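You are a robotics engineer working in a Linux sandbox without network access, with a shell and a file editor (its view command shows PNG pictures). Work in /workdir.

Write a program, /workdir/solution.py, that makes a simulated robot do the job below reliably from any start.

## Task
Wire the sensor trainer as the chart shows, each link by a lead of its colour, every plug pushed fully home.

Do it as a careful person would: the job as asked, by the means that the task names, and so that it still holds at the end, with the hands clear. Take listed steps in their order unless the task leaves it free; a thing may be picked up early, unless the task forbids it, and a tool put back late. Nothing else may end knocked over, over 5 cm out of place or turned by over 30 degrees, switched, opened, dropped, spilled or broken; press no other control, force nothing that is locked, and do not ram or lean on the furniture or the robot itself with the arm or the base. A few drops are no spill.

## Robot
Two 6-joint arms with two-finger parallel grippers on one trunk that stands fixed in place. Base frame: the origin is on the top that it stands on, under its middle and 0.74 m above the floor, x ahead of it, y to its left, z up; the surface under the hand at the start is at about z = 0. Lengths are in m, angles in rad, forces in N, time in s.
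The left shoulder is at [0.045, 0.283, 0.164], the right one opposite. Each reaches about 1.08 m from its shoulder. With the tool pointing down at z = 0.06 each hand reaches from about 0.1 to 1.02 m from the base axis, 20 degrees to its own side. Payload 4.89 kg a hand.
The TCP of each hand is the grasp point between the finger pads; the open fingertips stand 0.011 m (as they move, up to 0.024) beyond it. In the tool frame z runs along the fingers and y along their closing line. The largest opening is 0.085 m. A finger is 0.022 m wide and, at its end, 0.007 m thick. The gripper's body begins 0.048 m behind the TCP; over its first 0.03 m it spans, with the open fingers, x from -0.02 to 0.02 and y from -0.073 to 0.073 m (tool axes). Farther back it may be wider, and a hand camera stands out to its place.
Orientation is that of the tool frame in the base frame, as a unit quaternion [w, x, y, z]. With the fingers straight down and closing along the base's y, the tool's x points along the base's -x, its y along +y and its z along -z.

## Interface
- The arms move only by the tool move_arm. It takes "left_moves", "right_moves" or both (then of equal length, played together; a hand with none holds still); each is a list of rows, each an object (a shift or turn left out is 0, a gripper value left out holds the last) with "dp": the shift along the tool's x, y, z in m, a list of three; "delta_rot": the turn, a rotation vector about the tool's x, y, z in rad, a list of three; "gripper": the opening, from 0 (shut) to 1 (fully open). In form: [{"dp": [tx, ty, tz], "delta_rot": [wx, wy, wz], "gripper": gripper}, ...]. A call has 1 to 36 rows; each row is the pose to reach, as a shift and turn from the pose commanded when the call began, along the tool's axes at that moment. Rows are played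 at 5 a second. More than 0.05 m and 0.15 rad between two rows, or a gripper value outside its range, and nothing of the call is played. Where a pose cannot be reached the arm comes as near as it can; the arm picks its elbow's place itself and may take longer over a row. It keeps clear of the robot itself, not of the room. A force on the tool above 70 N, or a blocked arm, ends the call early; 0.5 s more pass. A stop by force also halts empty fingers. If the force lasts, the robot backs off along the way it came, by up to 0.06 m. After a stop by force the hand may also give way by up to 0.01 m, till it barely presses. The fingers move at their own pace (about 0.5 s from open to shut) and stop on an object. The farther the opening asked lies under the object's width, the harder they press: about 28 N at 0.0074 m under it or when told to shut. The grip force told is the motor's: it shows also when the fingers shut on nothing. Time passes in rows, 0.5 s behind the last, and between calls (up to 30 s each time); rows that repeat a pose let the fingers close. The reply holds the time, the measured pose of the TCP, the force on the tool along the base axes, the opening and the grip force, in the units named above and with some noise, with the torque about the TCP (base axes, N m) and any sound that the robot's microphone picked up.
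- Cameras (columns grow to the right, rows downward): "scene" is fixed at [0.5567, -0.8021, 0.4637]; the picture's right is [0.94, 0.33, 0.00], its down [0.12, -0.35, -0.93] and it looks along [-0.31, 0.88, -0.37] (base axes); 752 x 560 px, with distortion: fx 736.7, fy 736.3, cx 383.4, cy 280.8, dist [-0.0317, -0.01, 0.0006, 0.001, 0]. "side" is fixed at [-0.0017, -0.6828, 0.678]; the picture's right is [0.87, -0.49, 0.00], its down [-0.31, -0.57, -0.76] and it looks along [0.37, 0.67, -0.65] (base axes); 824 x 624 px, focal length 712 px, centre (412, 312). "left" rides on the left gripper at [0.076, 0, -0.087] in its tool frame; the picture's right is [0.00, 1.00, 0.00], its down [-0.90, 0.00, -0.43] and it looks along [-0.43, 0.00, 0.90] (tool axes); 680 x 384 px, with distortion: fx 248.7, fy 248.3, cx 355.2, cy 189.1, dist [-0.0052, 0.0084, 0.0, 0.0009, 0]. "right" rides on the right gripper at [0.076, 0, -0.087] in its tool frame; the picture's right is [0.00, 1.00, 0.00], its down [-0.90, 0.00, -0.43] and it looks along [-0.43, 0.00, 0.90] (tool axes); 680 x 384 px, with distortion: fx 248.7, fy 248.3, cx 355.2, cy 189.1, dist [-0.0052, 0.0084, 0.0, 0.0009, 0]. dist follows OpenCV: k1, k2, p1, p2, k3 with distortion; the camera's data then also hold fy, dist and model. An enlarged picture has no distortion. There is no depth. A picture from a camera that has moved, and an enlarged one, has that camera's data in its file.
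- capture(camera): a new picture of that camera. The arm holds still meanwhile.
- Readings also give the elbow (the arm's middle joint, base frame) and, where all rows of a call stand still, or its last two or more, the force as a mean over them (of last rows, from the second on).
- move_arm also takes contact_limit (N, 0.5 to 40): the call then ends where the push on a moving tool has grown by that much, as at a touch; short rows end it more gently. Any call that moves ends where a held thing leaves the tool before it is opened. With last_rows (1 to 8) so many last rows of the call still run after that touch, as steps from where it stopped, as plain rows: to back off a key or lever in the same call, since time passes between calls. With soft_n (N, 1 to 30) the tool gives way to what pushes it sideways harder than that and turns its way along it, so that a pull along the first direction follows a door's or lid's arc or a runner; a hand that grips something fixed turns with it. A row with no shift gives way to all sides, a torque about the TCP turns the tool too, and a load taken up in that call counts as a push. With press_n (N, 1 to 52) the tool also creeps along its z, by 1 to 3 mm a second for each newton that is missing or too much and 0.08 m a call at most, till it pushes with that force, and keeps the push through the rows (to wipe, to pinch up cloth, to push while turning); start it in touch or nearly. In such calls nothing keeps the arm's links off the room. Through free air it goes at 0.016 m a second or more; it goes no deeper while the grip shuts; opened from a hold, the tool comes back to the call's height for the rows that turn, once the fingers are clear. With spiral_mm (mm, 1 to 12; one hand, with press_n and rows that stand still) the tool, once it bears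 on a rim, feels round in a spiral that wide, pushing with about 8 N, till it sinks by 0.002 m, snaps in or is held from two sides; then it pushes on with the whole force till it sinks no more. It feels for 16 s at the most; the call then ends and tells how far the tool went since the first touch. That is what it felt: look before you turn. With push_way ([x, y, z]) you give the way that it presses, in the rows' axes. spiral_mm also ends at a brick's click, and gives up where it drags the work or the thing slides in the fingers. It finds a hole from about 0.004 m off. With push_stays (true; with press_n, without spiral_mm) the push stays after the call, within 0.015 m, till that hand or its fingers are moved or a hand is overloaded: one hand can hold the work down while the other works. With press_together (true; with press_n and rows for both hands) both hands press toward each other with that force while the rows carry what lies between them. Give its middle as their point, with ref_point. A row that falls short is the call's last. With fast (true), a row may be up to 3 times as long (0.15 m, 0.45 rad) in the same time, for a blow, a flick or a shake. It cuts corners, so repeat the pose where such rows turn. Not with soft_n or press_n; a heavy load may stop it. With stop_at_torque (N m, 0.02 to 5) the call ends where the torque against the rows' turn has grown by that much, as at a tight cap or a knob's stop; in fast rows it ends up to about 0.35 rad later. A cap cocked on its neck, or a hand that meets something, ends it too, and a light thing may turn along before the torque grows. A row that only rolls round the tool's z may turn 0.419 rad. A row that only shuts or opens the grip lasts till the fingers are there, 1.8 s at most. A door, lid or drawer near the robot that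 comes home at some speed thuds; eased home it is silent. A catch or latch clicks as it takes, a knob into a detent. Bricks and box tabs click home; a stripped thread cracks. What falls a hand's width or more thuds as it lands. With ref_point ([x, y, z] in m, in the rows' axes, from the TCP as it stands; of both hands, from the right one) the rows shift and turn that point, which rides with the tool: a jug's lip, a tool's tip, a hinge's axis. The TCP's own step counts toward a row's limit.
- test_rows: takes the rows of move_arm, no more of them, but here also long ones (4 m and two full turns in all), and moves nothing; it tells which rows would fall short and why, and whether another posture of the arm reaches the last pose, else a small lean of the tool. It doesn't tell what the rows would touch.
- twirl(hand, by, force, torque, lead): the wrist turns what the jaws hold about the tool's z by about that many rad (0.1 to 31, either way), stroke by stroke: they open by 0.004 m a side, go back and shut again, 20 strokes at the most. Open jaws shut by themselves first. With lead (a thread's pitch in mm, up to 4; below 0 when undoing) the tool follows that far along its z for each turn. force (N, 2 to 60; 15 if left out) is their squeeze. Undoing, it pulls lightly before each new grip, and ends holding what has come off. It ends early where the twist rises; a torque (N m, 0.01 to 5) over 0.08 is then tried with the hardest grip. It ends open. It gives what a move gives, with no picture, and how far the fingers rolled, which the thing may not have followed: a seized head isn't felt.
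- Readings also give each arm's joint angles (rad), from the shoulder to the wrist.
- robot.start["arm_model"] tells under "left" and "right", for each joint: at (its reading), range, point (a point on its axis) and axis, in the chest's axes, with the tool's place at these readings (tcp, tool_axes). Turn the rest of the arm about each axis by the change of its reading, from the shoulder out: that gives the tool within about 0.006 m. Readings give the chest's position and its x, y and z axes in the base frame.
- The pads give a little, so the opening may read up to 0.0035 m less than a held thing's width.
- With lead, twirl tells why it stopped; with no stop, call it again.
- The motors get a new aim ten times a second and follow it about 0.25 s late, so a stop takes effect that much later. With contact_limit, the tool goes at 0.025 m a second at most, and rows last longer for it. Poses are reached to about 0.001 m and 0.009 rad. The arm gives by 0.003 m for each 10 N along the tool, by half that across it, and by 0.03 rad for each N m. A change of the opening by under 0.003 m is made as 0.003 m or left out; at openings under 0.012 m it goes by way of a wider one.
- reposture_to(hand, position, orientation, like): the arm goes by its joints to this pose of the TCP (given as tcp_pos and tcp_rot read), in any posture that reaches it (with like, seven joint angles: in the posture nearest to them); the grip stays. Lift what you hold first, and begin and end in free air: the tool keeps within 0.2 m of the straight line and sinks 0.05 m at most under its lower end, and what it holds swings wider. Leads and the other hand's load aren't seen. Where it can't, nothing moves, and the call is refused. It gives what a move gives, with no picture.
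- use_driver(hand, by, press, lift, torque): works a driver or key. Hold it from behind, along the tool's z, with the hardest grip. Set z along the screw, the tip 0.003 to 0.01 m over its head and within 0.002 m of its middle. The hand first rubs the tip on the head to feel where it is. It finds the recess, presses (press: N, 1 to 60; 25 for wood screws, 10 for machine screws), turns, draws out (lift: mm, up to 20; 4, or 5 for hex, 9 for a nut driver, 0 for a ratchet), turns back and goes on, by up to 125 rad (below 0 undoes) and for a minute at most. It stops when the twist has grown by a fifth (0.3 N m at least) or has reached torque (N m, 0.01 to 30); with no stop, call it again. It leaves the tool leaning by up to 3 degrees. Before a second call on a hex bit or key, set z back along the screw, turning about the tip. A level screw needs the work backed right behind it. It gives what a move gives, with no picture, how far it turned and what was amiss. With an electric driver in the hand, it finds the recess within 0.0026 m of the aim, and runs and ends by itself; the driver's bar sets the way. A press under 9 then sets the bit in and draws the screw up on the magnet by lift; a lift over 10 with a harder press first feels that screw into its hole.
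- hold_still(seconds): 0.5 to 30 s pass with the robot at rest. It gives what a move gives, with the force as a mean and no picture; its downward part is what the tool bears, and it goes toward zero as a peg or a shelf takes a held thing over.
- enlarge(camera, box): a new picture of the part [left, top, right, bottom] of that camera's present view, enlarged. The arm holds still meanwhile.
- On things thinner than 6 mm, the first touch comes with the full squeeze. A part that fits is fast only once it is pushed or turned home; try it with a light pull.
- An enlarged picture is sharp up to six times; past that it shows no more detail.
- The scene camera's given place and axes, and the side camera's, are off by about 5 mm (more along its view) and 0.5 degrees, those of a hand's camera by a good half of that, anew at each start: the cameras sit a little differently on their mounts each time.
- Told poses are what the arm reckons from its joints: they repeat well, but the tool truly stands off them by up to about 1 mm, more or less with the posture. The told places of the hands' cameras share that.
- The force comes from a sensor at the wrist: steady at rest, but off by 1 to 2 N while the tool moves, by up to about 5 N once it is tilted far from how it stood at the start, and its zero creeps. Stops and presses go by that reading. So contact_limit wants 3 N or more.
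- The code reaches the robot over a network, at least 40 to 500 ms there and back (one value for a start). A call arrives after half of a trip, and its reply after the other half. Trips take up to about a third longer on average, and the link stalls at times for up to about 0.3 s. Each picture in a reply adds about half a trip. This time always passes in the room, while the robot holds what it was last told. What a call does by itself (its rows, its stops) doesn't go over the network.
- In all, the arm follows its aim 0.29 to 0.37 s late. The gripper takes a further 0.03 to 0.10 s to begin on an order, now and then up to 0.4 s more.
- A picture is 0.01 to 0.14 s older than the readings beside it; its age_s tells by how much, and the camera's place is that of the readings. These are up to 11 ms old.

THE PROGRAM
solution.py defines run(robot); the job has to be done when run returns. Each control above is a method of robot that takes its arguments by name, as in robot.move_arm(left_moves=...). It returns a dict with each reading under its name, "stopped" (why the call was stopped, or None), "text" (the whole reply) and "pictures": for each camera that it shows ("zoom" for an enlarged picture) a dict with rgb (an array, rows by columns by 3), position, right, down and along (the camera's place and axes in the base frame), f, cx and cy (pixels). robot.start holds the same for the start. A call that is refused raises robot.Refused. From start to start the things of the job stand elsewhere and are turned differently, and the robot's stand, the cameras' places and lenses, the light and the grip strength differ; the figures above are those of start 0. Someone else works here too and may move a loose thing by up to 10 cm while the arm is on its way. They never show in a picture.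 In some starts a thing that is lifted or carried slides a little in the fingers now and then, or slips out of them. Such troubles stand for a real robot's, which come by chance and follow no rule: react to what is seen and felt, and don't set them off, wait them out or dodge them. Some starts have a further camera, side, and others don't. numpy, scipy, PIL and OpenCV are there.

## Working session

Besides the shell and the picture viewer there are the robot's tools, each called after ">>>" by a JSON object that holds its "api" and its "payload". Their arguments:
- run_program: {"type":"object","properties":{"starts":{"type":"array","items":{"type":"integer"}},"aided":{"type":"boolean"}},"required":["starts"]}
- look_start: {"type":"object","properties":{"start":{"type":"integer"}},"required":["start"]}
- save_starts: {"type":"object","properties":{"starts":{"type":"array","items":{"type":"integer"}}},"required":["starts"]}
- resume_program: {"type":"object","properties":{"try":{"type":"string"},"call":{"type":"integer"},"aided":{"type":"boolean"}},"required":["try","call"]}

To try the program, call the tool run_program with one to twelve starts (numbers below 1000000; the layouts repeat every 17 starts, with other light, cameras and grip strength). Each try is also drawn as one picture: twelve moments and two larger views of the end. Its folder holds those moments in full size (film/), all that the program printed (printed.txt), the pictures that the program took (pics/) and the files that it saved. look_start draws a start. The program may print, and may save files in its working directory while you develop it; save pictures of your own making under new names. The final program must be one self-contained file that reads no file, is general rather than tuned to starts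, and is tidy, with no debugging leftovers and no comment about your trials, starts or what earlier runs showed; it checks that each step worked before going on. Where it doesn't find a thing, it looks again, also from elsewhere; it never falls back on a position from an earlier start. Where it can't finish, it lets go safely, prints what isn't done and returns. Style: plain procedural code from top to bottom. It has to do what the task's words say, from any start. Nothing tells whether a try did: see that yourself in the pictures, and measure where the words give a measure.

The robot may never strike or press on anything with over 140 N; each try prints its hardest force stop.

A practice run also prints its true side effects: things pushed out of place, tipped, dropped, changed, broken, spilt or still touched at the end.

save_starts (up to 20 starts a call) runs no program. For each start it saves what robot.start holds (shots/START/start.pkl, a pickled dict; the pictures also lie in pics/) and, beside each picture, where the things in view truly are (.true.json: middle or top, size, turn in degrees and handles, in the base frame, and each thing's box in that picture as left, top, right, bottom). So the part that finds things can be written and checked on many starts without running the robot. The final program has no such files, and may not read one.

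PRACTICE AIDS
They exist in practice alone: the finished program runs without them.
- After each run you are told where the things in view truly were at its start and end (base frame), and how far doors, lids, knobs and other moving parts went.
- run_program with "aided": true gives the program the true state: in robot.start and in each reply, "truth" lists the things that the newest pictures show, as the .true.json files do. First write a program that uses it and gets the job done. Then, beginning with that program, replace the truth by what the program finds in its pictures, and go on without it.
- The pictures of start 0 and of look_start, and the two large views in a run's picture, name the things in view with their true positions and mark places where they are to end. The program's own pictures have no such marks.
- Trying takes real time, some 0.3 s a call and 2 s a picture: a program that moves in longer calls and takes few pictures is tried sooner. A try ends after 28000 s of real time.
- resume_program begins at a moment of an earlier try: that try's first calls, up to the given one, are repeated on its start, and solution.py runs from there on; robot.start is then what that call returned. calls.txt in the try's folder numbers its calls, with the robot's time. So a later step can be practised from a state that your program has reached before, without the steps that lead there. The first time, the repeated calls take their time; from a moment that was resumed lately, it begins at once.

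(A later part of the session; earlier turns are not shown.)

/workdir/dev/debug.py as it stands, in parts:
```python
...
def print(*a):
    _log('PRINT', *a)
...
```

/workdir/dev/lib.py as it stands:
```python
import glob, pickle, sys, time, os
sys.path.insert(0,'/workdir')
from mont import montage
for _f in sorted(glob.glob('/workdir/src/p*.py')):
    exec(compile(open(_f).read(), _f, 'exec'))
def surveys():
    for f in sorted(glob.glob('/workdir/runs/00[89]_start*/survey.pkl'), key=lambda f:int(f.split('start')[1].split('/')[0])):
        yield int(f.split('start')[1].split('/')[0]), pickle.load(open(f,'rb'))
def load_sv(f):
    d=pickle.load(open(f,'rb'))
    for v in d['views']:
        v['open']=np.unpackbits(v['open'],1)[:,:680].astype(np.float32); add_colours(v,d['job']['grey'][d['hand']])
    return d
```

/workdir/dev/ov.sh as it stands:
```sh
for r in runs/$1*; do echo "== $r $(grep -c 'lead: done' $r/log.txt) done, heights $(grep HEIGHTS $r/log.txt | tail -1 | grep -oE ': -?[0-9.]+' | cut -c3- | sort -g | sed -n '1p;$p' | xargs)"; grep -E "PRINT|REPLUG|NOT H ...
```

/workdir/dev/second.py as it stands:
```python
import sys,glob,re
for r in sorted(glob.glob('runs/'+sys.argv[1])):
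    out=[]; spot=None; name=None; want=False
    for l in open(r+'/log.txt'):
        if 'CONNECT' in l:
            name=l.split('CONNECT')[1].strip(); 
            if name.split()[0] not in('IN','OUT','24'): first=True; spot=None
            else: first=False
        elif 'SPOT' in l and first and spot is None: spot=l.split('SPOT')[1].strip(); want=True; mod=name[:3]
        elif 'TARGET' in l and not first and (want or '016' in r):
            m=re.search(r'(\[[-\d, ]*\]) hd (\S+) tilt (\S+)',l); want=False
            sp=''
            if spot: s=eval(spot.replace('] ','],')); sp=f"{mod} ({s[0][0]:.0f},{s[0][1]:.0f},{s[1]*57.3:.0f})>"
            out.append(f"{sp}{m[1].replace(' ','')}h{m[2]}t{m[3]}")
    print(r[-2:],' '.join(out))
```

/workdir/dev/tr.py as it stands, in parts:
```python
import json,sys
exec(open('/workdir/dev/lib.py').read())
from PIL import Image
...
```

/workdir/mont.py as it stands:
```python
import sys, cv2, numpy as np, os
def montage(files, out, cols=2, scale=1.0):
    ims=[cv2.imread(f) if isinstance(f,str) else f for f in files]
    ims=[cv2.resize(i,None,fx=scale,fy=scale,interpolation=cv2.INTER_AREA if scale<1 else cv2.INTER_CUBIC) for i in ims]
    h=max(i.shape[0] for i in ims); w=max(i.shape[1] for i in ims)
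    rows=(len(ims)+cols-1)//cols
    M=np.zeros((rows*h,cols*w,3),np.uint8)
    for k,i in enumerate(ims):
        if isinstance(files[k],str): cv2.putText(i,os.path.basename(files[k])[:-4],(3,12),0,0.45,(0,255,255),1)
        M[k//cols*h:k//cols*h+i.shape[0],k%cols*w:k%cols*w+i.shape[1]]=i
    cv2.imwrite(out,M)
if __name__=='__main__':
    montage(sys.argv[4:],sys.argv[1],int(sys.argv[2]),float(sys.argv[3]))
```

>>> {"api": "run_program", "payload": {"starts": [69,70,71,72,73,74,75,76,77,79,81,84]}}

```text
start 69: the program ran to its end; ended at 1304 s after 549 calls; force stops 0; side effects: none; picture: runs/027_start69/film.png
truly, at the start (base frame, m): yellow lead middle [0.307, 0.356, 0.003]; yellow plug middle [0.209, 0.353, 0.008], turned -73.0 degrees; yellow plug middle [0.224, 0.304, 0.008], turned -73.0 degrees; yellow lead middle [0.167, 0.052, 0.003]; yellow plug middle [0.084, 0.105, 0.008], turned -107.0 degrees; yellow plug middle [0.069, 0.055, 0.008], turned -107.0 degrees; yellow lead middle [0.244, 0.071, 0.004]; yellow plug middle [0.155, 0.114, 0.008], turned -100.0 degrees; yellow plug middle [0.146, 0.063, 0.007], turned -100.0 degrees; blue lead middle [0.341, -0.048, 0.032]; blue plug middle [0.279, 0.009, 0.008], turned -115.0 degrees; blue plug middle [0.257, -0.038, 0.008], turned -115.0 degrees; blue lead middle [0.255, -0.089, 0.003]; blue plug middle [0.159, -0.057, 0.008], turned -87.0 degrees; blue plug middle [0.162, -0.109, 0.008], turned -87.0 degrees; red lead middle [0.328, -0.216, 0.003]
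truly, at the end (base frame, m): yellow lead middle [0.393, 0.175, 0.131]; yellow plug middle [0.378, 0.273, 0.054], turned -69.0 degrees; yellow lead middle [0.383, 0.104, 0.087]; yellow plug middle [0.378, 0.215, 0.054], turned -76.0 degrees; yellow plug middle [0.379, 0.0, 0.054], turned -40.0 degrees; yellow lead middle [0.393, 0.084, 0.136]; yellow plug middle [0.378, 0.045, 0.054], turned 146.0 degrees; yellow plug middle [0.378, 0.157, 0.054], turned -99.0 degrees; blue lead middle [0.428, -0.043, 0.132]; blue plug middle [0.378, -0.125, 0.054], turned -84.0 degrees; blue plug middle [0.434, 0.045, 0.054], turned 1.0 degrees; blue lead middle [0.431, 0.016, 0.131]; blue plug middle [0.378, -0.067, 0.054], turned -86.0 degrees; blue plug middle [0.434, 0.09, 0.054], turned 22.0 degrees; red lead middle [0.422, -0.083, 0.108]; red plug middle [0.378, -0.183, 0.054], turned -94.0 degrees

start 70: the program ran to its end; ended at 1610 s after 647 calls; force stops 0; side effects: none; picture: runs/027_start70/film.png
truly, at the start (base frame, m): yellow lead middle [0.377, 0.37, 0.003]; yellow plug middle [0.279, 0.375, 0.008], turned -77.0 degrees; yellow plug middle [0.291, 0.324, 0.008], turned -77.0 degrees; yellow lead middle [0.233, 0.103, 0.003]; yellow plug middle [0.157, 0.119, 0.008], turned -116.0 degrees; yellow plug middle [0.134, 0.073, 0.008], turned -116.0 degrees; yellow lead middle [0.351, 0.057, 0.003]; yellow plug middle [0.265, 0.077, 0.008], turned -65.0 degrees; yellow plug middle [0.286, 0.03, 0.008], turned -65.0 degrees; blue lead middle [0.336, -0.067, 0.003]; blue plug middle [0.256, -0.044, 0.008], turned -106.0 degrees; blue plug middle [0.242, -0.093, 0.008], turned -106.0 degrees; blue lead middle [0.377, -0.144, 0.031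]; blue plug middle [0.29, -0.158, 0.008], turned -70.0 degrees; blue plug middle [0.307, -0.206, 0.008], turned -70.0 degrees; red lead middle [0.312, -0.237, 0.003]
truly, at the end (base frame, m): yellow lead middle [0.448, 0.124, 0.133]; yellow plug middle [0.428, 0.04, 0.054], turned 69.0 degrees; yellow plug middle [0.428, 0.223, 0.054], turned -84.0 degrees; yellow lead middle [0.442, 0.073, 0.126]; yellow plug middle [0.428, 0.165, 0.054], turned -91.0 degrees; yellow plug middle [0.428, -0.05, 0.054], turned -47.0 degrees; yellow lead middle [0.413, 0.05, 0.057]; yellow plug middle [0.428, -0.005, 0.054], turned -104.0 degrees; yellow plug middle [0.428, 0.107, 0.054], turned -71.0 degrees; blue lead middle [0.457, -0.029, 0.075]; blue plug middle [0.428, -0.116, 0.054], turned -91.0 degrees; blue plug middle [0.484, 0.04, 0.054], turned -23.0 degrees; blue lead middle [0.451, -0.113, 0.069]; blue plug middle [0.428, -0.175, 0.054], turned -110.0 degrees; blue plug middle [0.484, -0.005, 0.054], turned -28.0 degrees; red lead middle [0.499, -0.151, 0.113]

start 71: the program ran to its end; ended at 1382 s after 624 calls; force stops 0; side effects: none; picture: runs/027_start71/film.png
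truly, at the start (base frame, m): yellow lead middle [0.38, 0.32, 0.003]; yellow plug middle [0.289, 0.356, 0.008], turned -96.0 degrees; yellow plug middle [0.283, 0.305, 0.008], turned -97.0 degrees; yellow lead middle [0.352, 0.193, 0.021]; yellow plug middle [0.259, 0.176, 0.007], turned -62.0 degrees; yellow plug middle [0.284, 0.13, 0.008], turned -62.0 degrees; yellow lead middle [0.294, 0.08, 0.003]; yellow plug middle [0.202, 0.114, 0.008], turned -95.0 degrees; yellow plug middle [0.198, 0.062, 0.008], turned -95.0 degrees; blue lead middle [0.302, -0.054, 0.003]; blue plug middle [0.208, -0.026, 0.008], turned -91.0 degrees; blue plug middle [0.206, -0.078, 0.008], turned -91.0 degrees; blue lead middle [0.359, -0.171, 0.004]; blue plug middle [0.289, -0.155, 0.008], turned -92.0 degrees; blue plug middle [0.288, -0.207, 0.008], turned -92.0 degrees; red lead middle [0.381, -0.281, 0.003]
truly, at the end (base frame, m): yellow lead middle [0.457, 0.125, 0.129]; yellow plug middle [0.428, 0.04, 0.054], turned 68.0 degrees; yellow plug middle [0.428, 0.223, 0.054], turned -81.0 degrees; yellow lead middle [0.445, 0.04, 0.08]; yellow plug middle [0.429, 0.107, 0.054], turned -97.0 degrees; yellow plug middle [0.429, -0.005, 0.054], turned -73.0 degrees; yellow lead middle [0.428, 0.068, 0.069]; yellow plug middle [0.429, 0.165, 0.054], turned -90.0 degrees; yellow plug middle [0.428, -0.05, 0.054], turned -81.0 degrees; blue lead middle [0.499, -0.099, 0.106]; blue plug middle [0.484, -0.005, 0.054], turned -136.0 degrees; blue plug middle [0.428, -0.175, 0.054], turned -93.0 degrees; blue lead middle [0.479, -0.039, 0.121]; blue plug middle [0.484, 0.04, 0.054], turned -69.0 degrees; blue plug middle [0.428, -0.117, 0.054], turned -85.0 degrees; red lead middle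 [0.492, -0.147, 0.105]

start 72: the program ran to its end; ended at 1575 s after 622 calls; force stops 0; side effects: none; picture: runs/027_start72/film.png
truly, at the start (base frame, m): yellow lead middle [0.247, 0.275, 0.003]; yellow plug middle [0.163, 0.324, 0.008], turned -105.0 degrees; yellow plug middle [0.15, 0.275, 0.008], turned -105.0 degrees; yellow lead middle [0.238, 0.15, 0.003]; yellow plug middle [0.14, 0.149, 0.008], turned -74.0 degrees; yellow plug middle [0.155, 0.099, 0.008], turned -74.0 degrees; yellow lead middle [0.368, 0.095, 0.006]; yellow plug middle [0.315, 0.121, 0.008], turned -96.0 degrees; yellow plug middle [0.309, 0.069, 0.008], turned -96.0 degrees; blue lead middle [0.261, -0.041, 0.003]; blue plug middle [0.19, -0.002, 0.008], turned -128.0 degrees; blue plug middle [0.158, -0.043, 0.008], turned -128.0 degrees; blue lead middle [0.362, -0.111, 0.003]; blue plug middle [0.307, -0.074, 0.008], turned -107.0 degrees; blue plug middle [0.292, -0.123, 0.008], turned -107.0 degrees; red lead middle [0.404, -0.277, 0.003]
truly, at the end (base frame, m): yellow lead middle [0.422, 0.109, 0.073]; yellow plug middle [0.429, 0.0, 0.054], turned -119.0 degrees; yellow plug middle [0.429, 0.215, 0.054], turned -88.0 degrees; yellow lead middle [0.463, 0.092, 0.101]; yellow plug middle [0.428, 0.045, 0.054], turned 83.0 degrees; yellow plug middle [0.428, 0.157, 0.054], turned -82.0 degrees; yellow lead middle [0.432, 0.213, 0.083]; yellow plug middle [0.428, 0.272, 0.054], turned -57.0 degrees; yellow plug middle [0.428, 0.09, 0.054], turned -76.0 degrees; blue lead middle [0.469, 0.011, 0.078]; blue plug middle [0.428, -0.067, 0.054], turned -132.0 degrees; blue plug middle [0.484, 0.09, 0.054], turned -81.0 degrees; blue lead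 middle [0.464, -0.034, 0.125]; blue plug middle [0.484, 0.045, 0.054], turned -76.0 degrees; blue plug middle [0.428, -0.125, 0.054], turned -91.0 degrees; red lead middle [0.472, -0.082, 0.126]

start 73: the program ran to its end; ended at 1521 s after 567 calls; force stops 0; side effects: none; picture: runs/027_start73/film.png
truly, at the start (base frame, m): yellow lead middle [0.207, 0.105, 0.003]; yellow plug middle [0.131, 0.167, 0.008], turned -114.0 degrees; yellow plug middle [0.11, 0.119, 0.008], turned -114.0 degrees; yellow lead middle [0.236, 0.043, 0.004]; yellow plug middle [0.139, 0.067, 0.008], turned -90.0 degrees; yellow plug middle [0.144, 0.015, 0.008], turned -90.0 degrees; yellow lead middle [0.355, 0.054, 0.004]; yellow plug middle [0.297, 0.086, 0.008], turned -116.0 degrees; yellow plug middle [0.273, 0.042, 0.007], turned -117.0 degrees; blue lead middle [0.364, -0.073, 0.004]; blue plug middle [0.302, -0.035, 0.008], turned -92.0 degrees; blue plug middle [0.3, -0.087, 0.008], turned -92.0 degrees; blue lead middle [0.339, -0.165, 0.004]; blue plug middle [0.246, -0.146, 0.008], turned -75.0 degrees; blue plug middle [0.26, -0.195, 0.008], turned -75.0 degrees; red lead middle [0.273, -0.191, 0.003]
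truly, at the end (base frame, m): yellow lead middle [0.464, 0.059, 0.12]; yellow plug middle [0.429, 0.165, 0.054], turned -91.0 degrees; yellow plug middle [0.428, -0.05, 0.054], turned -51.0 degrees; yellow lead middle [0.476, 0.049, 0.125]; yellow plug middle [0.428, 0.107, 0.054], turned -84.0 degrees; yellow plug middle [0.428, -0.005, 0.054], turned -64.0 degrees; yellow lead middle [0.462, 0.145, 0.117]; yellow plug middle [0.428, 0.223, 0.054], turned -78.0 degrees; yellow plug middle [0.428, 0.04, 0.054], turned -64.0 degrees; blue lead middle [0.483, -0.05, 0.114]; blue plug middle [0.484, 0.04, 0.054], turned -106.0 degrees; blue plug middle [0.428, -0.117, 0.054], turned -82.0 degrees; blue lead middle [0.493, -0.113, 0.113]; blue plug middle [0.484, -0.005, 0.054], turned -160.0 degrees; blue plug middle [0.428, -0.175, 0.054], turned -81.0 degrees; red lead middle [0.502, -0.159, 0.102]

start 74: the program ran to its end; ended at 1804 s after 729 calls; force stops 0; side effects: none; picture: runs/027_start74/film.png
truly, at the start (base frame, m): yellow lead middle [0.32, 0.282, 0.003]; yellow plug middle [0.222, 0.279, 0.008], turned -73.0 degrees; yellow plug middle [0.237, 0.23, 0.008], turned -73.0 degrees; yellow lead middle [0.39, 0.163, 0.042]; yellow plug middle [0.327, 0.165, 0.007], turned -89.0 degrees; yellow plug middle [0.322, 0.103, 0.007], turned -84.0 degrees; yellow lead middle [0.309, 0.075, 0.003]; yellow plug middle [0.211, 0.069, 0.008], turned -71.0 degrees; yellow plug middle [0.228, 0.02, 0.008], turned -71.0 degrees; blue lead middle [0.371, -0.058, 0.003]; blue plug middle [0.317, -0.057, 0.008], turned -60.0 degrees; blue plug middle [0.343, -0.101, 0.008], turned -60.0 degrees; blue lead middle [0.241, -0.122,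 0.003]; blue plug middle [0.148, -0.091, 0.008], turned -93.0 degrees; blue plug middle [0.145, -0.143, 0.008], turned -93.0 degrees; red lead middle [0.308, -0.272, 0.003]
truly, at the end (base frame, m): yellow lead middle [0.441, 0.037, 0.07]; yellow plug middle [0.429, -0.005, 0.054], turned 94.0 degrees; yellow plug middle [0.429, 0.107, 0.054], turned -93.0 degrees; yellow lead middle [0.475, 0.137, 0.095]; yellow plug middle [0.428, 0.223, 0.054], turned -109.0 degrees; yellow plug middle [0.428, 0.04, 0.054], turned -43.0 degrees; yellow lead middle [0.441, 0.063, 0.087]; yellow plug middle [0.428, 0.165, 0.054], turned 89.0 degrees; yellow plug middle [0.428, -0.05, 0.054], turned -44.0 degrees; blue lead middle [0.468, -0.057, 0.089]; blue plug middle [0.428, -0.175, 0.054], turned -89.0 degrees; blue plug middle [0.484, -0.005, 0.054], turned 87.0 degrees; blue lead middle [0.474, -0.027, 0.078]; blue plug middle [0.428, -0.117, 0.054], turned -87.0 degrees; blue plug middle [0.484, 0.04, 0.054], turned 75.0 degrees; red lead middle [0.455, -0.132, 0.123]

start 75: the program ran to its end; ended at 1407 s after 554 calls; force stops 0; side effects: none; picture: runs/027_start75/film.png
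truly, at the start (base frame, m): yellow lead middle [0.336, 0.345, 0.003]; yellow plug middle [0.244, 0.313, 0.008], turned -55.0 degrees; yellow plug middle [0.273, 0.27, 0.008], turned -55.0 degrees; yellow lead middle [0.336, 0.159, 0.003]; yellow plug middle [0.259, 0.204, 0.008], turned -113.0 degrees; yellow plug middle [0.239, 0.157, 0.008], turned -113.0 degrees; yellow lead middle [0.366, 0.056, 0.004]; yellow plug middle [0.297, 0.076, 0.008], turned -68.0 degrees; yellow plug middle [0.316, 0.028, 0.008], turned -68.0 degrees; blue lead middle [0.331, -0.018, 0.007]; blue plug middle [0.233, -0.037, 0.008], turned -60.0 degrees; blue plug middle [0.259, -0.081, 0.008], turned -60.0 degrees; blue lead middle [0.268, -0.098, 0.003]; blue plug middle [0.169, -0.098, 0.008], turned -75.0 degrees; blue plug middle [0.183, -0.148, 0.008], turned -75.0 degrees; red lead middle [0.385, -0.268, 0.003]
truly, at the end (base frame, m): yellow lead middle [0.449, 0.138, 0.106]; yellow plug middle [0.428, 0.04, 0.054], turned -135.0 degrees; yellow plug middle [0.428, 0.223, 0.054], turned -76.0 degrees; yellow lead middle [0.433, 0.064, 0.078]; yellow plug middle [0.428, 0.165, 0.054], turned -90.0 degrees; yellow plug middle [0.428, -0.05, 0.054], turned -75.0 degrees; yellow lead middle [0.445, 0.023, 0.11]; yellow plug middle [0.428, 0.107, 0.054], turned -93.0 degrees; yellow plug middle [0.428, -0.005, 0.054], turned -117.0 degrees; blue lead middle [0.479, -0.045, 0.101]; blue plug middle [0.484, 0.04, 0.054], turned -99.0 degrees; blue plug middle [0.428, -0.117, 0.054], turned -80.0 degrees; blue lead middle [0.5, -0.108, 0.112]; blue plug middle [0.484, -0.005, 0.054], turned -103.0 degrees; blue plug middle [0.428, -0.175, 0.054], turned -94.0 degrees; red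 lead middle [0.476, -0.126, 0.107]

start 76: the program ran to its end; ended at 1432 s after 558 calls; force stops 0; side effects: none; picture: runs/027_start76/film.png
truly, at the start (base frame, m): yellow lead middle [0.306, 0.467, 0.003]; yellow plug middle [0.217, 0.427, 0.008], turned -50.0 degrees; yellow plug middle [0.25, 0.387, 0.008], turned -51.0 degrees; yellow lead middle [0.25, 0.161, 0.003]; yellow plug middle [0.167, 0.214, 0.008], turned -107.0 degrees; yellow plug middle [0.152, 0.165, 0.008], turned -107.0 degrees; yellow lead middle [0.34, 0.188, 0.008]; yellow plug middle [0.241, 0.189, 0.008], turned -69.0 degrees; yellow plug middle [0.261, 0.142, 0.008], turned -68.0 degrees; blue lead middle [0.354, 0.042, 0.003]; blue plug middle [0.277, 0.066, 0.008], turned -89.0 degrees; blue plug middle [0.278, 0.014, 0.008], turned -89.0 degrees; blue lead middle [0.279, -0.047, 0.003]; blue plug middle [0.181, -0.042, 0.008], turned -77.0 degrees; blue plug middle [0.193, -0.093, 0.008], turned -77.0 degrees; red lead middle [0.391, -0.167, 0.003]
truly, at the end (base frame, m): yellow lead middle [0.422, 0.223, 0.088]; yellow plug middle [0.428, 0.14, 0.054], turned 100.0 degrees; yellow plug middle [0.428, 0.323, 0.054], turned -55.0 degrees; yellow lead middle [0.457, 0.159, 0.125]; yellow plug middle [0.428, 0.265, 0.054], turned -76.0 degrees; yellow plug middle [0.428, 0.05, 0.054], turned -106.0 degrees; yellow lead middle [0.447, 0.17, 0.088]; yellow plug middle [0.428, 0.095, 0.054], turned 122.0 degrees; yellow plug middle [0.428, 0.207, 0.054], turned -80.0 degrees; blue lead middle [0.467, 0.038, 0.114]; blue plug middle [0.428, -0.075, 0.054], turned -86.0 degrees; blue plug middle [0.484, 0.095, 0.054], turned 104.0 degrees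; blue lead middle [0.478, 0.052, 0.078]; blue plug middle [0.484, 0.14, 0.054], turned -152.0 degrees; blue plug middle [0.428, -0.017, 0.054], turned -88.0 degrees; red lead middle [0.468, -0.03, 0.108]

start 77: the program ran to its end; ended at 1658 s after 607 calls; force stops 0; side effects: none; picture: runs/027_start77/film.png
truly, at the start (base frame, m): yellow lead middle [0.322, 0.255, 0.003]; yellow plug middle [0.246, 0.317, 0.008], turned -114.0 degrees; yellow plug middle [0.225, 0.269, 0.008], turned -114.0 degrees; yellow lead middle [0.384, 0.184, 0.037]; yellow plug middle [0.31, 0.234, 0.008], turned -103.0 degrees; yellow plug middle [0.299, 0.184, 0.008], turned -103.0 degrees; yellow lead middle [0.325, 0.118, 0.003]; yellow plug middle [0.227, 0.121, 0.008], turned -76.0 degrees; yellow plug middle [0.239, 0.071, 0.008], turned -76.0 degrees; blue lead middle [0.333, -0.009, 0.008]; blue plug middle [0.235, 0.005, 0.008], turned -81.0 degrees; blue plug middle [0.243, -0.047, 0.008], turned -81.0 degrees; blue lead middle [0.266, -0.062, 0.003]; blue plug middle [0.167, -0.068, 0.008], turned -71.0 degrees; blue plug middle [0.184, -0.117, 0.008], turned -71.0 degrees; red lead middle [0.381, -0.31, 0.003]
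truly, at the end (base frame, m): yellow lead middle [0.436, 0.118, 0.095]; yellow plug middle [0.428, 0.215, 0.054], turned -80.0 degrees; yellow plug middle [0.428, 0.0, 0.054], turned -64.0 degrees; yellow lead middle [0.453, 0.178, 0.076]; yellow plug middle [0.428, 0.09, 0.054], turned -152.0 degrees; yellow plug middle [0.428, 0.273, 0.054], turned -64.0 degrees; yellow lead middle [0.447, 0.115, 0.074]; yellow plug middle [0.428, 0.157, 0.054], turned -93.0 degrees; yellow plug middle [0.429, 0.045, 0.054], turned -62.0 degrees; blue lead middle [0.498, -0.04, 0.096]; blue plug middle [0.428, -0.125, 0.054], turned -93.0 degrees; blue plug middle [0.484, 0.045, 0.054], turned 157.0 degrees; blue lead middle [0.485, 0.004, 0.097]; blue plug middle [0.484, 0.09, 0.054], turned -102.0 degrees; blue plug middle [0.428, -0.067, 0.054], turned -89.0 degrees; red lead middle [0.474, -0.09, 0.071]

start 79: the program ran to its end; ended at 1635 s after 610 calls; force stops 0; side effects: none; picture: runs/027_start79/film.png
truly, at the start (base frame, m): yellow lead middle [0.413, 0.304, 0.003]; yellow plug middle [0.32, 0.334, 0.008], turned -93.0 degrees; yellow plug middle [0.318, 0.283, 0.008], turned -93.0 degrees; yellow lead middle [0.313, 0.129, 0.004]; yellow plug middle [0.215, 0.158, 0.008], turned -95.0 degrees; yellow plug middle [0.222, 0.107, 0.008], turned -91.0 degrees; yellow lead middle [0.287, 0.058, 0.003]; yellow plug middle [0.19, 0.051, 0.008], turned -69.0 degrees; yellow plug middle [0.206, 0.001, 0.008], turned -72.0 degrees; blue lead middle [0.343, -0.111, 0.004]; blue plug middle [0.255, -0.089, 0.008], turned -88.0 degrees; blue plug middle [0.257, -0.141, 0.008], turned -88.0 degrees; blue lead middle [0.259, -0.083, 0.003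]; blue plug middle [0.161, -0.091, 0.008], turned -70.0 degrees; blue plug middle [0.179, -0.139, 0.008], turned -70.0 degrees; red lead middle [0.439, -0.396, 0.003]
truly, at the end (base frame, m): yellow lead middle [0.44, 0.098, 0.073]; yellow plug middle [0.428, -0.01, 0.054], turned 90.0 degrees; yellow plug middle [0.428, 0.173, 0.054], turned -96.0 degrees; yellow lead middle [0.442, -0.014, 0.076]; yellow plug middle [0.428, -0.055, 0.054], turned 169.0 degrees; yellow plug middle [0.428, 0.057, 0.054], turned -60.0 degrees; yellow lead middle [0.434, 0.018, 0.092]; yellow plug middle [0.427, 0.115, 0.054], turned -95.0 degrees; yellow plug middle [0.428, -0.1, 0.054], turned -65.0 degrees; blue lead middle [0.452, -0.12, 0.128]; blue plug middle [0.428, -0.225, 0.054], turned -96.0 degrees; blue plug middle [0.484, -0.055, 0.054], turned 69.0 degrees; blue lead middle [0.481, -0.078, 0.09]; blue plug middle [0.484, -0.01, 0.054], turned -97.0 degrees; blue plug middle [0.428, -0.167, 0.054], turned -94.0 degrees; red lead middle [0.476, -0.202, 0.105]

start 81: the program ran to its end; ended at 1528 s after 685 calls; force stops 0; side effects: none; picture: runs/027_start81/film.png
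truly, at the start (base frame, m): yellow lead middle [0.314, 0.272, 0.003]; yellow plug middle [0.221, 0.3, 0.008], turned -91.0 degrees; yellow plug middle [0.219, 0.248, 0.008], turned -91.0 degrees; yellow lead middle [0.309, 0.136, 0.003]; yellow plug middle [0.239, 0.197, 0.008], turned -125.0 degrees; yellow plug middle [0.209, 0.155, 0.008], turned -125.0 degrees; yellow lead middle [0.345, 0.083, 0.005]; yellow plug middle [0.272, 0.151, 0.008], turned -94.0 degrees; yellow plug middle [0.269, 0.1, 0.008], turned -94.0 degrees; blue lead middle [0.353, -0.083, 0.003]; blue plug middle [0.287, -0.108, 0.008], turned -87.0 degrees; blue plug middle [0.291, -0.16, 0.008], turned -86.0 degrees; blue lead middle [0.211, -0.113, 0.003]; blue plug middle [0.147, -0.038, 0.008], turned -124.0 degrees; blue plug middle [0.118, -0.081, 0.008], turned -124.0 degrees; red lead middle [0.203, -0.222, 0.003]
truly, at the end (base frame, m): yellow lead middle [0.419, 0.059, 0.072]; yellow plug middle [0.428, -0.05, 0.054], turned -126.0 degrees; yellow plug middle [0.428, 0.165, 0.054], turned -87.0 degrees; yellow lead middle [0.472, 0.142, 0.116]; yellow plug middle [0.428, 0.223, 0.054], turned -81.0 degrees; yellow plug middle [0.428, 0.04, 0.054], turned -68.0 degrees; yellow lead middle [0.457, 0.02, 0.127]; yellow plug middle [0.428, 0.107, 0.054], turned -85.0 degrees; yellow plug middle [0.428, -0.005, 0.054], turned -100.0 degrees; blue lead middle [0.477, -0.082, 0.079]; blue plug middle [0.484, -0.005, 0.054], turned -95.0 degrees; blue plug middle [0.428, -0.175, 0.054], turned -94.0 degrees; blue lead middle [0.486, -0.039, 0.079]; blue plug middle [0.428, -0.117, 0.054], turned -92.0 degrees; blue plug middle [0.484, 0.04, 0.054], turned 117.0 degrees; red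 lead middle [0.492, -0.144, 0.113]

start 84: the program ran to its end; ended at 1619 s after 682 calls; force stops 0; side effects: none; picture: runs/027_start84/film.png
truly, at the start (base frame, m): yellow lead middle [0.439, 0.302, 0.003]; yellow plug middle [0.341, 0.309, 0.008], turned -79.0 degrees; yellow plug middle [0.351, 0.259, 0.008], turned -79.0 degrees; yellow lead middle [0.243, 0.134, 0.003]; yellow plug middle [0.147, 0.115, 0.008], turned -64.0 degrees; yellow plug middle [0.169, 0.069, 0.008], turned -64.0 degrees; yellow lead middle [0.368, -0.001, 0.004]; yellow plug middle [0.317, 0.026, 0.008], turned -91.0 degrees; yellow plug middle [0.317, -0.025, 0.008], turned -91.0 degrees; blue lead middle [0.313, -0.087, 0.003]; blue plug middle [0.211, -0.093, 0.008], turned -60.0 degrees; blue plug middle [0.237, -0.137, 0.008], turned -61.0 degrees; blue lead middle [0.247, -0.228, 0.003]; blue plug middle [0.165, -0.173, 0.008], turned -109.0 degrees; blue plug middle [0.149, -0.222, 0.008], turned -109.0 degrees; red lead middle [0.441, -0.399, 0.003]
truly, at the end (base frame, m): yellow lead middle [0.457, 0.084, 0.102]; yellow plug middle [0.425, -0.009, 0.054], turned -135.0 degrees; yellow plug middle [0.424, 0.174, 0.054], turned -89.0 degrees; yellow lead middle [0.435, 0.005, 0.091]; yellow plug middle [0.426, -0.099, 0.054], turned 120.0 degrees; yellow plug middle [0.424, 0.116, 0.054], turned -96.0 degrees; yellow lead middle [0.444, -0.007, 0.113]; yellow plug middle [0.424, 0.058, 0.054], turned -93.0 degrees; yellow plug middle [0.425, -0.054, 0.054], turned -100.0 degrees; blue lead middle [0.472, -0.151, 0.078]; blue plug middle [0.481, -0.053, 0.054], turned 171.0 degrees; blue plug middle [0.426, -0.224, 0.054], turned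 -89.0 degrees; blue lead middle [0.471, -0.094, 0.081]; blue plug middle [0.426, -0.166, 0.054], turned -90.0 degrees; blue plug middle [0.481, -0.008, 0.054], turned 93.0 degrees; red lead middle [0.489, -0.193, 0.113]
```

```bash
cd /workdir; bash dev/ov.sh 027 | grep -v "out of reach" | cut -c1-150; ls runs/027_start69/film; python3 dev/second.py '027*' | tail -14 | cut -c1-220
```

```text
== runs/027_start69 6 done, heights -0.3 0.4
== runs/027_start70 6 done, heights -0.7 0.5
[413 1021s] PRINT LIMIT to IN 2: there is no room for the fingers at the yellow plug.
[429 1068s] PRINT LIMIT to IN 2: there is no room for the fingers at the yellow plug.
[441 1083s] CONNECT LIMIT REPLUG
[565 1439s] PRINT LIGHT to IN 3: the plug has to be gripped anew.
== runs/027_start71 6 done, heights -0.6 1.0
[577 1299s]   NOT HOME depth 11.6 xy [0.2, -1.5] F [1.4, -3.5, 6.8]
== runs/027_start72 6 done, heights -0.3 0.9
[239 613s] PRINT LAMP to OUT 1: there is no room for the fingers at the blue plug.
[255 659s] PRINT LAMP to OUT 1: there is no room for the fingers at the blue plug.
[267 676s] CONNECT LAMP REPLUG
== runs/027_start73 6 done, heights -0.3 0.9
[246 646s]    >> stopped in row 6 (right hand): the held thing left the tool [346.0, -97.3, 92.6]
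[246 646s] PRINT LAMP to OUT 1: the plug is not between the fingers.
== runs/027_start74 6 done, heights -0.5 0.4
[177 419s]    >> stopped in row 11 (right hand): the held thing left the tool [435.1, -4.3, 85.4]
[178 422s] PRINT BUZZER to OUT 2: the plug is not between the fingers.
[332 826s]    >> heard: thud | stopped in row 5 (left hand): the held thing left the tool [345.5, 165.9, 154.6]
[332 826s] PRINT METAL to IN 1: the plug is not between the fingers.
[412 1023s] PRINT METAL to IN 1: the plug has to be gripped anew.
[547 1384s]    >> stopped in row 10 (left hand): LIMIT [272.3, 43.6, 34.8]
[547 1384s] PRINT LIGHT to IN 3: the fingers do not get down beside the plug.
[578 1455s]    >> stopped in row 14 (left hand): LIMIT [247.0, 107.5, 40.4]
[578 1455s] PRINT LIGHT to IN 3: the plug has to be gripped anew.
[609 1536s] PRINT LIGHT to IN 3: the plug has to be gripped anew.
== runs/027_start75 6 done, heights -1.3 0.4
[390 999s]   NOT HOME depth 14.0 xy [1.3, 0.1] F [7.4, -1.7, -0.1]
== runs/027_start76 6 done, heights -0.6 0.3
== runs/027_start77 6 done, heights -0.3 0.8
[97 247s]    >> stopped in row 6 (right hand): the held thing left the tool [327.8, -302.0, 83.9]
[97 247s] PRINT SUPPLY to 24 V: the plug is not between the fingers.
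[200 548s] PRINT BUZZER to OUT 2: the plug is not between the fingers.
== runs/027_start79 6 done, heights -0.7 0.7
[411 1084s] PRINT LIMIT to IN 2: there is no room for the fingers at the yellow plug.
[427 1136s] PRINT LIMIT to IN 2: there is no room for the fingers at the yellow plug.
[439 1153s] CONNECT LIMIT REPLUG
== runs/027_start81 6 done, heights -0.3 0.4
[199 423s] PRINT BUZZER to OUT 2: the plug has to be gripped anew.
[638 1450s]   NOT HOME depth 11.5 xy [0.1, -0.2] F [-1.6, 1.6, 2.1]
== runs/027_start84 6 done, heights -0.5 0.4
[196 424s]    >> stopped in row 6 (right hand): the held thing left the tool [338.6, -171.7, 97.0]
[196 424s] PRINT BUZZER to OUT 2: the plug is not between the fingers.
[228 496s] PRINT BUZZER to OUT 2: the plug has to be gripped anew.
[244 524s] CONNECT BUZZER REPLUG
[363 841s]    >> stopped in row 6 (right hand): the held thing left the tool [355.3, -65.8, 107.3]
[363 841s] PRINT LAMP to OUT 1: the plug is not between the fingers.
00_0s.png
01_37s.png
02_65s.png
03_130s.png
04_168s.png
05_275s.png
06_349s.png
07_516s.png
08_683s.png
09_978s.png
10_1156s.png
11_1304s.png
69 SUP (218,-182,-0)>[257,-173,11]h20t80 BUZ (208,-196,23)>[299,-166,15]h50t56 LAM (194,-48,-6)>[288,-42,12]h-4t74 MET (217,183,29)>[289,177,9]h18t86 LIM (198,119,11)>[292,118,14]h-11t58 LIG (195,113,29)>[221,135,8]h12t9
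70 SUP (223,-275,11)>[283,-255,12]h34t71 BUZ (220,-196,6)>[255,-123,9]h-4t88 LAM (223,-76,-11)>[228,47,8]h-36t90 MET (217,202,6)>[281,199,9]h-1t87 LIM (242,6,29)>[375,-130,8]h112t88 LIM (242,6,29)>[279,59,9]h84t86 LIG (2
71 SUP (226,-295,17)>[344,-236,11]h-12t73 BUZ (254,-57,-34)>[335,-113,10]h24t79 LAM (226,-55,-17)>[347,-84,11]h-6t71 MET (224,266,-11)>[302,258,10]h-22t80 LIM (256,-10,34)>[261,21,8]h32t88 LIG (229,104,17)>[306,208,11]h-
72 SUP (218,-204,6)>[328,-247,8]h63t89 BUZ (217,-125,-0)>[357,-116,12]h5t67 LAM (221,-25,-11)>[274,88,8]h-84t89 LAM (221,-25,-11)>[247,88,9]h-61t89 MET (219,275,-0)>[325,322,10]h-27t77 LIM (229,96,17)>[304,117,11]h2t75 L
73 SUP (226,-295,17)>[308,-228,9]h18t83 BUZ (217,-175,-0)>[342,-157,10]h11t76 LAM (221,-76,-11)>[335,-98,12]h3t66 MET (220,203,6)>[345,232,12]h-28t64 LIM (244,7,29)>[317,51,11]h-12t70 LIG (228,104,17)>[313,118,11]h-20t70
74 SUP (219,-211,-6)>[319,-218,9]h4t83 BUZ (222,-216,11)>[351,-184,10]h-2t79 LAM (222,-74,-11)>[308,-75,10]h-1t73 MET (236,141,23)>[306,127,8]h27t88 LIM (220,127,-6)>[242,114,8]h-20t90 LIG (229,102,17)>[291,193,8]h-38t90
75 SUP (220,-213,-6)>[299,-221,8]h16t90 BUZ (219,-176,-0)>[321,-157,11]h28t72 LAM (223,-76,-11)>[308,-84,11]h10t73 MET (233,305,-23)>[339,346,9]h-25t85 LIM (226,46,17)>[360,66,13]h37t67 LIG (226,104,17)>[272,72,11]h30t77
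76 SUP (224,-174,11)>[315,-160,9]h35t87 BUZ (268,61,-40)>[318,36,8]h-5t90 LAM (223,25,-11)>[277,-17,10]h15t82 MET (220,281,11)>[264,219,9]h-4t84 LIM (226,268,-17)>[306,259,8]h-35t88 LIG (226,202,17)>[363,246,17]h-20t49
77 SUP (217,-183,-0)>[321,-319,8]h65t90 BUZ (227,-187,17)>[291,-190,8]h27t90 LAM (221,-25,-11)>[314,-37,11]h10t72 MET (244,173,29)>[279,148,8]h20t85 LIM (228,95,17)>[305,201,10]h-27t75 LIG (228,153,17)>[248,187,9]h4t81
79 SUP (223,-240,-11)>[348,-403,8]h17t90 BUZ (220,-203,-6)>[348,-199,13]h19t61 LAM (223,-124,-11)>[315,-164,11]h30t74 MET (233,254,-23)>[339,350,8]h-62t90 LIM (254,-62,34)>[377,-108,9]h105t85 LIM (254,-62,34)>[336,-54,8]
81 SUP (219,-255,6)>[263,-270,7]h30t90 BUZ (222,-218,11)>[318,-171,7]h-4t90 LAM (227,-56,-17)>[277,-82,8]h3t88 MET (281,286,-23)>[356,259,10]h-63t77 LIM (228,46,17)>[315,58,10]h9t80 LIG (228,104,17)>[300,-47,9]h47t88
84 SUP (224,-220,-17)>[273,-270,9]h6t82 BUZ (240,-123,-29)>[331,-173,14]h10t59 BUZ (240,-123,-29)>[252,-165,8]h-9t88 LAM (218,-124,-11)>[294,-125,10]h-7t76 MET (224,238,-17)>[380,302,8]h-32t88 LIM (224,-2,17)>[348,41,11]
```

```bash
cd /workdir && cat > dev/ends.py <<'E'
import sys,glob,json,os
exec(open('/workdir/dev/lib.py').read())
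from PIL import Image
ims=[]
for r in sorted(glob.glob(f'/workdir/runs/{sys.argv[1]}_start*'),key=lambda r:int(r.split('start')[1])):
    f=sorted(glob.glob(r+'/film/*.png'))[-1]; im=cv2.imread(f); ims.append((r,im))
print(ims[0][1].shape)
out=[]
for r,im in ims:
    h,w=im.shape[:2]; c=im.copy(); cv2.putText(c,r[-7:],(5,25),0,0.9,(0,255,0),2); out.append(cv2.resize(c,(400,int(400*h/w))))
while len(out)%4: out.append(out[0]*0)
cv2.imwrite('/tmp/a.png',np.vstack([np.hstack(out[i:i+4]) for i in range(0,len(out),4)]))
E
python3 dev/ends.py 027; grep HEIGHTS runs/027_start7[15]/log.txt runs/027_start81/log.txt | cut -c1-260; grep -B12 -A14 "NOT HOME" runs/027_start75/log.txt | cut -c1-170
```

```text
(400, 640, 3)
runs/027_start71/log.txt:[570 1282s] HEIGHTS {'SUPPLY': -0.6, '24 V': -0.2, 'BUZZER': 0.0, 'OUT 2': -0.3, 'LAMP': -0.3, 'OUT 1': 0.0, 'METAL': 0.8, 'IN 1': 0.5, 'LIMIT': 0.7, 'IN 2': 0.5, 'LIGHT': 1.1, 'IN 3': 0.0}
runs/027_start71/log.txt:[619 1365s] HEIGHTS {'SUPPLY': -0.6, '24 V': -0.3, 'BUZZER': -0.1, 'OUT 2': -0.6, 'LAMP': -0.3, 'OUT 1': 0.0, 'METAL': 0.9, 'IN 1': 0.3, 'LIMIT': 0.7, 'IN 2': 0.5, 'LIGHT': 1.0, 'IN 3': 0.0}
runs/027_start75/log.txt:[549 1389s] HEIGHTS {'SUPPLY': 0.4, '24 V': 0.0, 'BUZZER': 0.2, 'OUT 2': 0.0, 'LAMP': 0.3, 'OUT 1': 0.0, 'METAL': 0.1, 'IN 1': -0.1, 'LIMIT': -1.3, 'IN 2': -0.2, 'LIGHT': -0.2, 'IN 3': -0.3}
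runs/027_start81/log.txt:[588 1372s] HEIGHTS {'SUPPLY': 0.0, '24 V': 2.5, 'BUZZER': 0.4, 'OUT 2': -0.3, 'LAMP': 0.1, 'OUT 1': -0.3, 'METAL': 0.0, 'IN 1': -0.4, 'LIMIT': -0.2, 'IN 2': -0.0, 'LIGHT': -0.3, 'IN 3': 0.6}
runs/027_start81/log.txt:[631 1433s] HEIGHTS {'SUPPLY': 0.1, '24 V': 2.6, 'BUZZER': 0.5, 'OUT 2': -0.2, 'LAMP': 0.2, 'OUT 1': -0.2, 'METAL': -0.1, 'IN 1': -0.2, 'LIMIT': -0.4, 'IN 2': 0.1, 'LIGHT': -0.3, 'IN 3': 0.8}
runs/027_start81/log.txt:[680 1512s] HEIGHTS {'SUPPLY': 0.2, '24 V': 0.4, 'BUZZER': 0.4, 'OUT 2': -0.2, 'LAMP': 0.2, 'OUT 1': -0.3, 'METAL': -0.1, 'IN 1': -0.2, 'LIMIT': -0.2, 'IN 2': 0.1, 'LIGHT': -0.3, 'IN 3': 0.3}
[372 949s]   look 2 yellow  [296, 77, 8] hd 22 tilt 88 lk [0.49, 0.09, 0.87]
[372 949s]   inspect yellow  [296, 77, 8] hd 22 tilt 89 lk [0.49, 0.09, 0.87]
[372 949s]    grips [301.4, 79.2, 8.4] [([1.0, 0.0, 0.027, 0.0], 0.5)] 0.1s
[375 955s]   look 1 yellow  [296, 76, 8] hd 22 tilt 89 lk [0.52, 0.13, 0.86]
[377 960s]   picked tip [22.6, 0.0, 35.6] w 0.0149 37.6
[378 962s]   SPOT [226.0, 45.5, 0.7] 0.3
[382 978s]   heading -0.0
[384 983s]   held slip [0.1, -0.2, -1.8] 2.4 slant 1.05 yellow  [393, 107, 105] hd -8 tilt 2 lk [0.52, 0.13, 0.86]
[387 993s]    nudge -7.0 went [0.0, 0.1, -5.9] dF [0.4, -0.3, 3.6] T [0.18, 0.13, 0.22]
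[388 996s]    nudge -15.2 went [-1.1, 0.2, -5.5] dF [0.9, 0.2, 28.9] T [0.21, -0.33, 0.27]
[389 998s]    nudge -4.0 went [-0.1, 0.1, -2.6] dF [-1.2, 0.9, 3.0] T [0.21, -0.33, 0.25]
[390 999s]    >> heard: snap [407.5, 107.6, 65.3]
[390 999s]   NOT HOME depth 14.0 xy [1.3, 0.1] F [7.4, -1.7, -0.1]
[391 1002s]    >> heard: pop [406.0, 107.4, 120.3]
[392 1002s]   held slip [-0.1, -2.8, -0.8] -1.0 slant 1.03 yellow  [427, 107, 109] hd 178 tilt 1 lk [0.52, 0.13, 0.86]
[395 1012s]    nudge -7.0 went [-0.3, 0.0, -2.8] dF [0.4, 0.4, 10.9] T [0.2, 0.05, 0.23]
[398 1017s]    nudge -7.0 went [0.3, -0.1, -5.4] dF [1.2, -0.6, 4.6] T [0.17, 0.17, 0.23]
[399 1019s]    >> heard: snap [407.2, 107.5, 65.3]
[399 1019s]    nudge -14.9 went [-0.2, 0.4, -8.6] dF [0.0, 0.7, 16.1] T [0.22, -0.11, 0.24]
[400 1021s]   HOME depth 11.4 xy [1.9, -0.1] F [2.1, -1.2, 10.1]
[416 1052s] SURVEY 11 left
[416 1052s]    plug 0 red SUPPLY [427, -232, 54] hd 0 tilt 0 lk [-0.99, -0.24, 0.86]
[416 1052s]    plug 1 red 24 V [483, -49, 54] hd 0 tilt 0 lk [-0.61, 0.01, 0.38]
[416 1052s]    plug 2 blue BUZZER [427, -174, 54] hd 0 tilt 0 lk [-0.64, 0.15, 0.59]
[416 1052s]    plug 3 blue OUT 2 [483, -4, 54] hd 0 tilt 0 lk [-0.42, 0.03, 0.83]
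[416 1052s]    plug 4 blue LAMP [427, -116, 54] hd 0 tilt 0 lk [-0.58, 0.1, 0.82]
[416 1052s]    plug 5 blue OUT 1 [483, 41, 54] hd 0 tilt 0 lk [-0.59, 0.11, 0.64]
```

View /workdir/runs/027_start84/film.png

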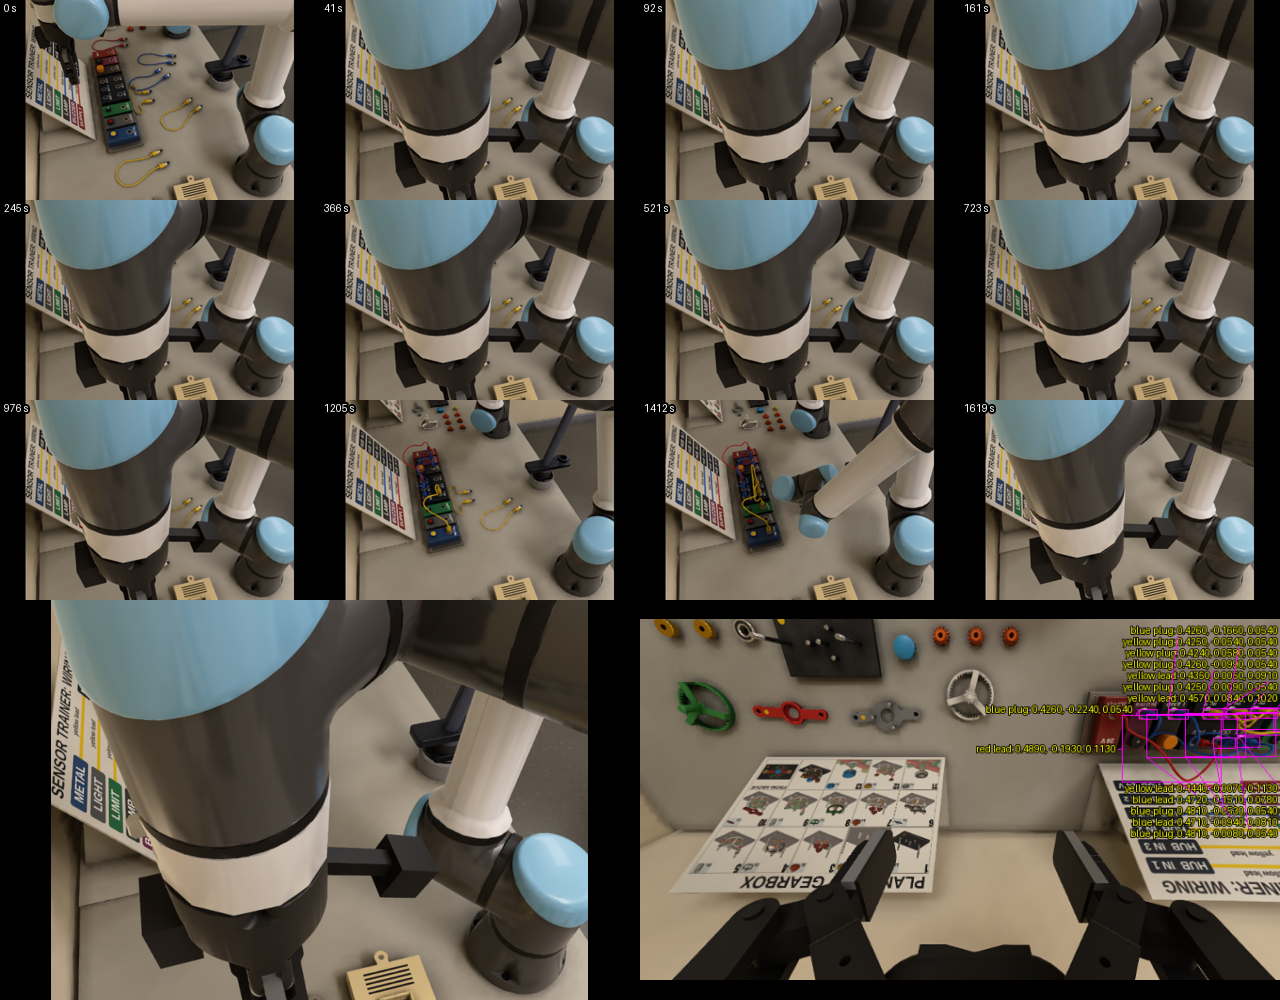

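```bash
cd /workdir && cat > dev/ends.py <<'E'
import sys,glob,json,os,re
import cv2, numpy as np
def crop(f,w=110,h=170):
    im=cv2.imread(f); return (255*(cv2.getRectSubPix(im,(w,h),(340,215))[::-1,::-1]/255.)**0.7).astype(np.uint8).copy()
def zooms(r): return sorted(glob.glob(r+'/pics/*_zoom.png'),key=lambda f:int(os.path.basename(f).split('_')[0]))
if __name__=='__main__':
    out=[]
    for r in sorted(glob.glob(f'/workdir/runs/{sys.argv[1]}_start*'),key=lambda r:int(r.split('start')[1])):
        z=zooms(r)[-24:]; ims=[crop(f) for f in z[:12]]
        red=np.argsort([-(np.clip(i[30:110,35:75,2].astype(int)-i[30:110,35:75,1],0,None)).mean() for i in ims])[:2]
        c=np.hstack([ims[k] for k in sorted(red)]); cv2.putText(c,r.split('start')[1],(3,16),0,0.6,(0,255,0),2); out.append(c)
    while len(out)%6: out.append(out[0]*0)
    cv2.imwrite('/tmp/a.png',np.vstack([np.hstack(out[i:i+6]) for i in range(0,len(out),6)]))
E
python3 dev/ends.py 027; ls runs/027_start81/pics | wc -l; ls runs/027_start81/pics | sort -n | tail -3
```

```text
494
733_zoom.png
734_zoom.json
734_zoom.png
```

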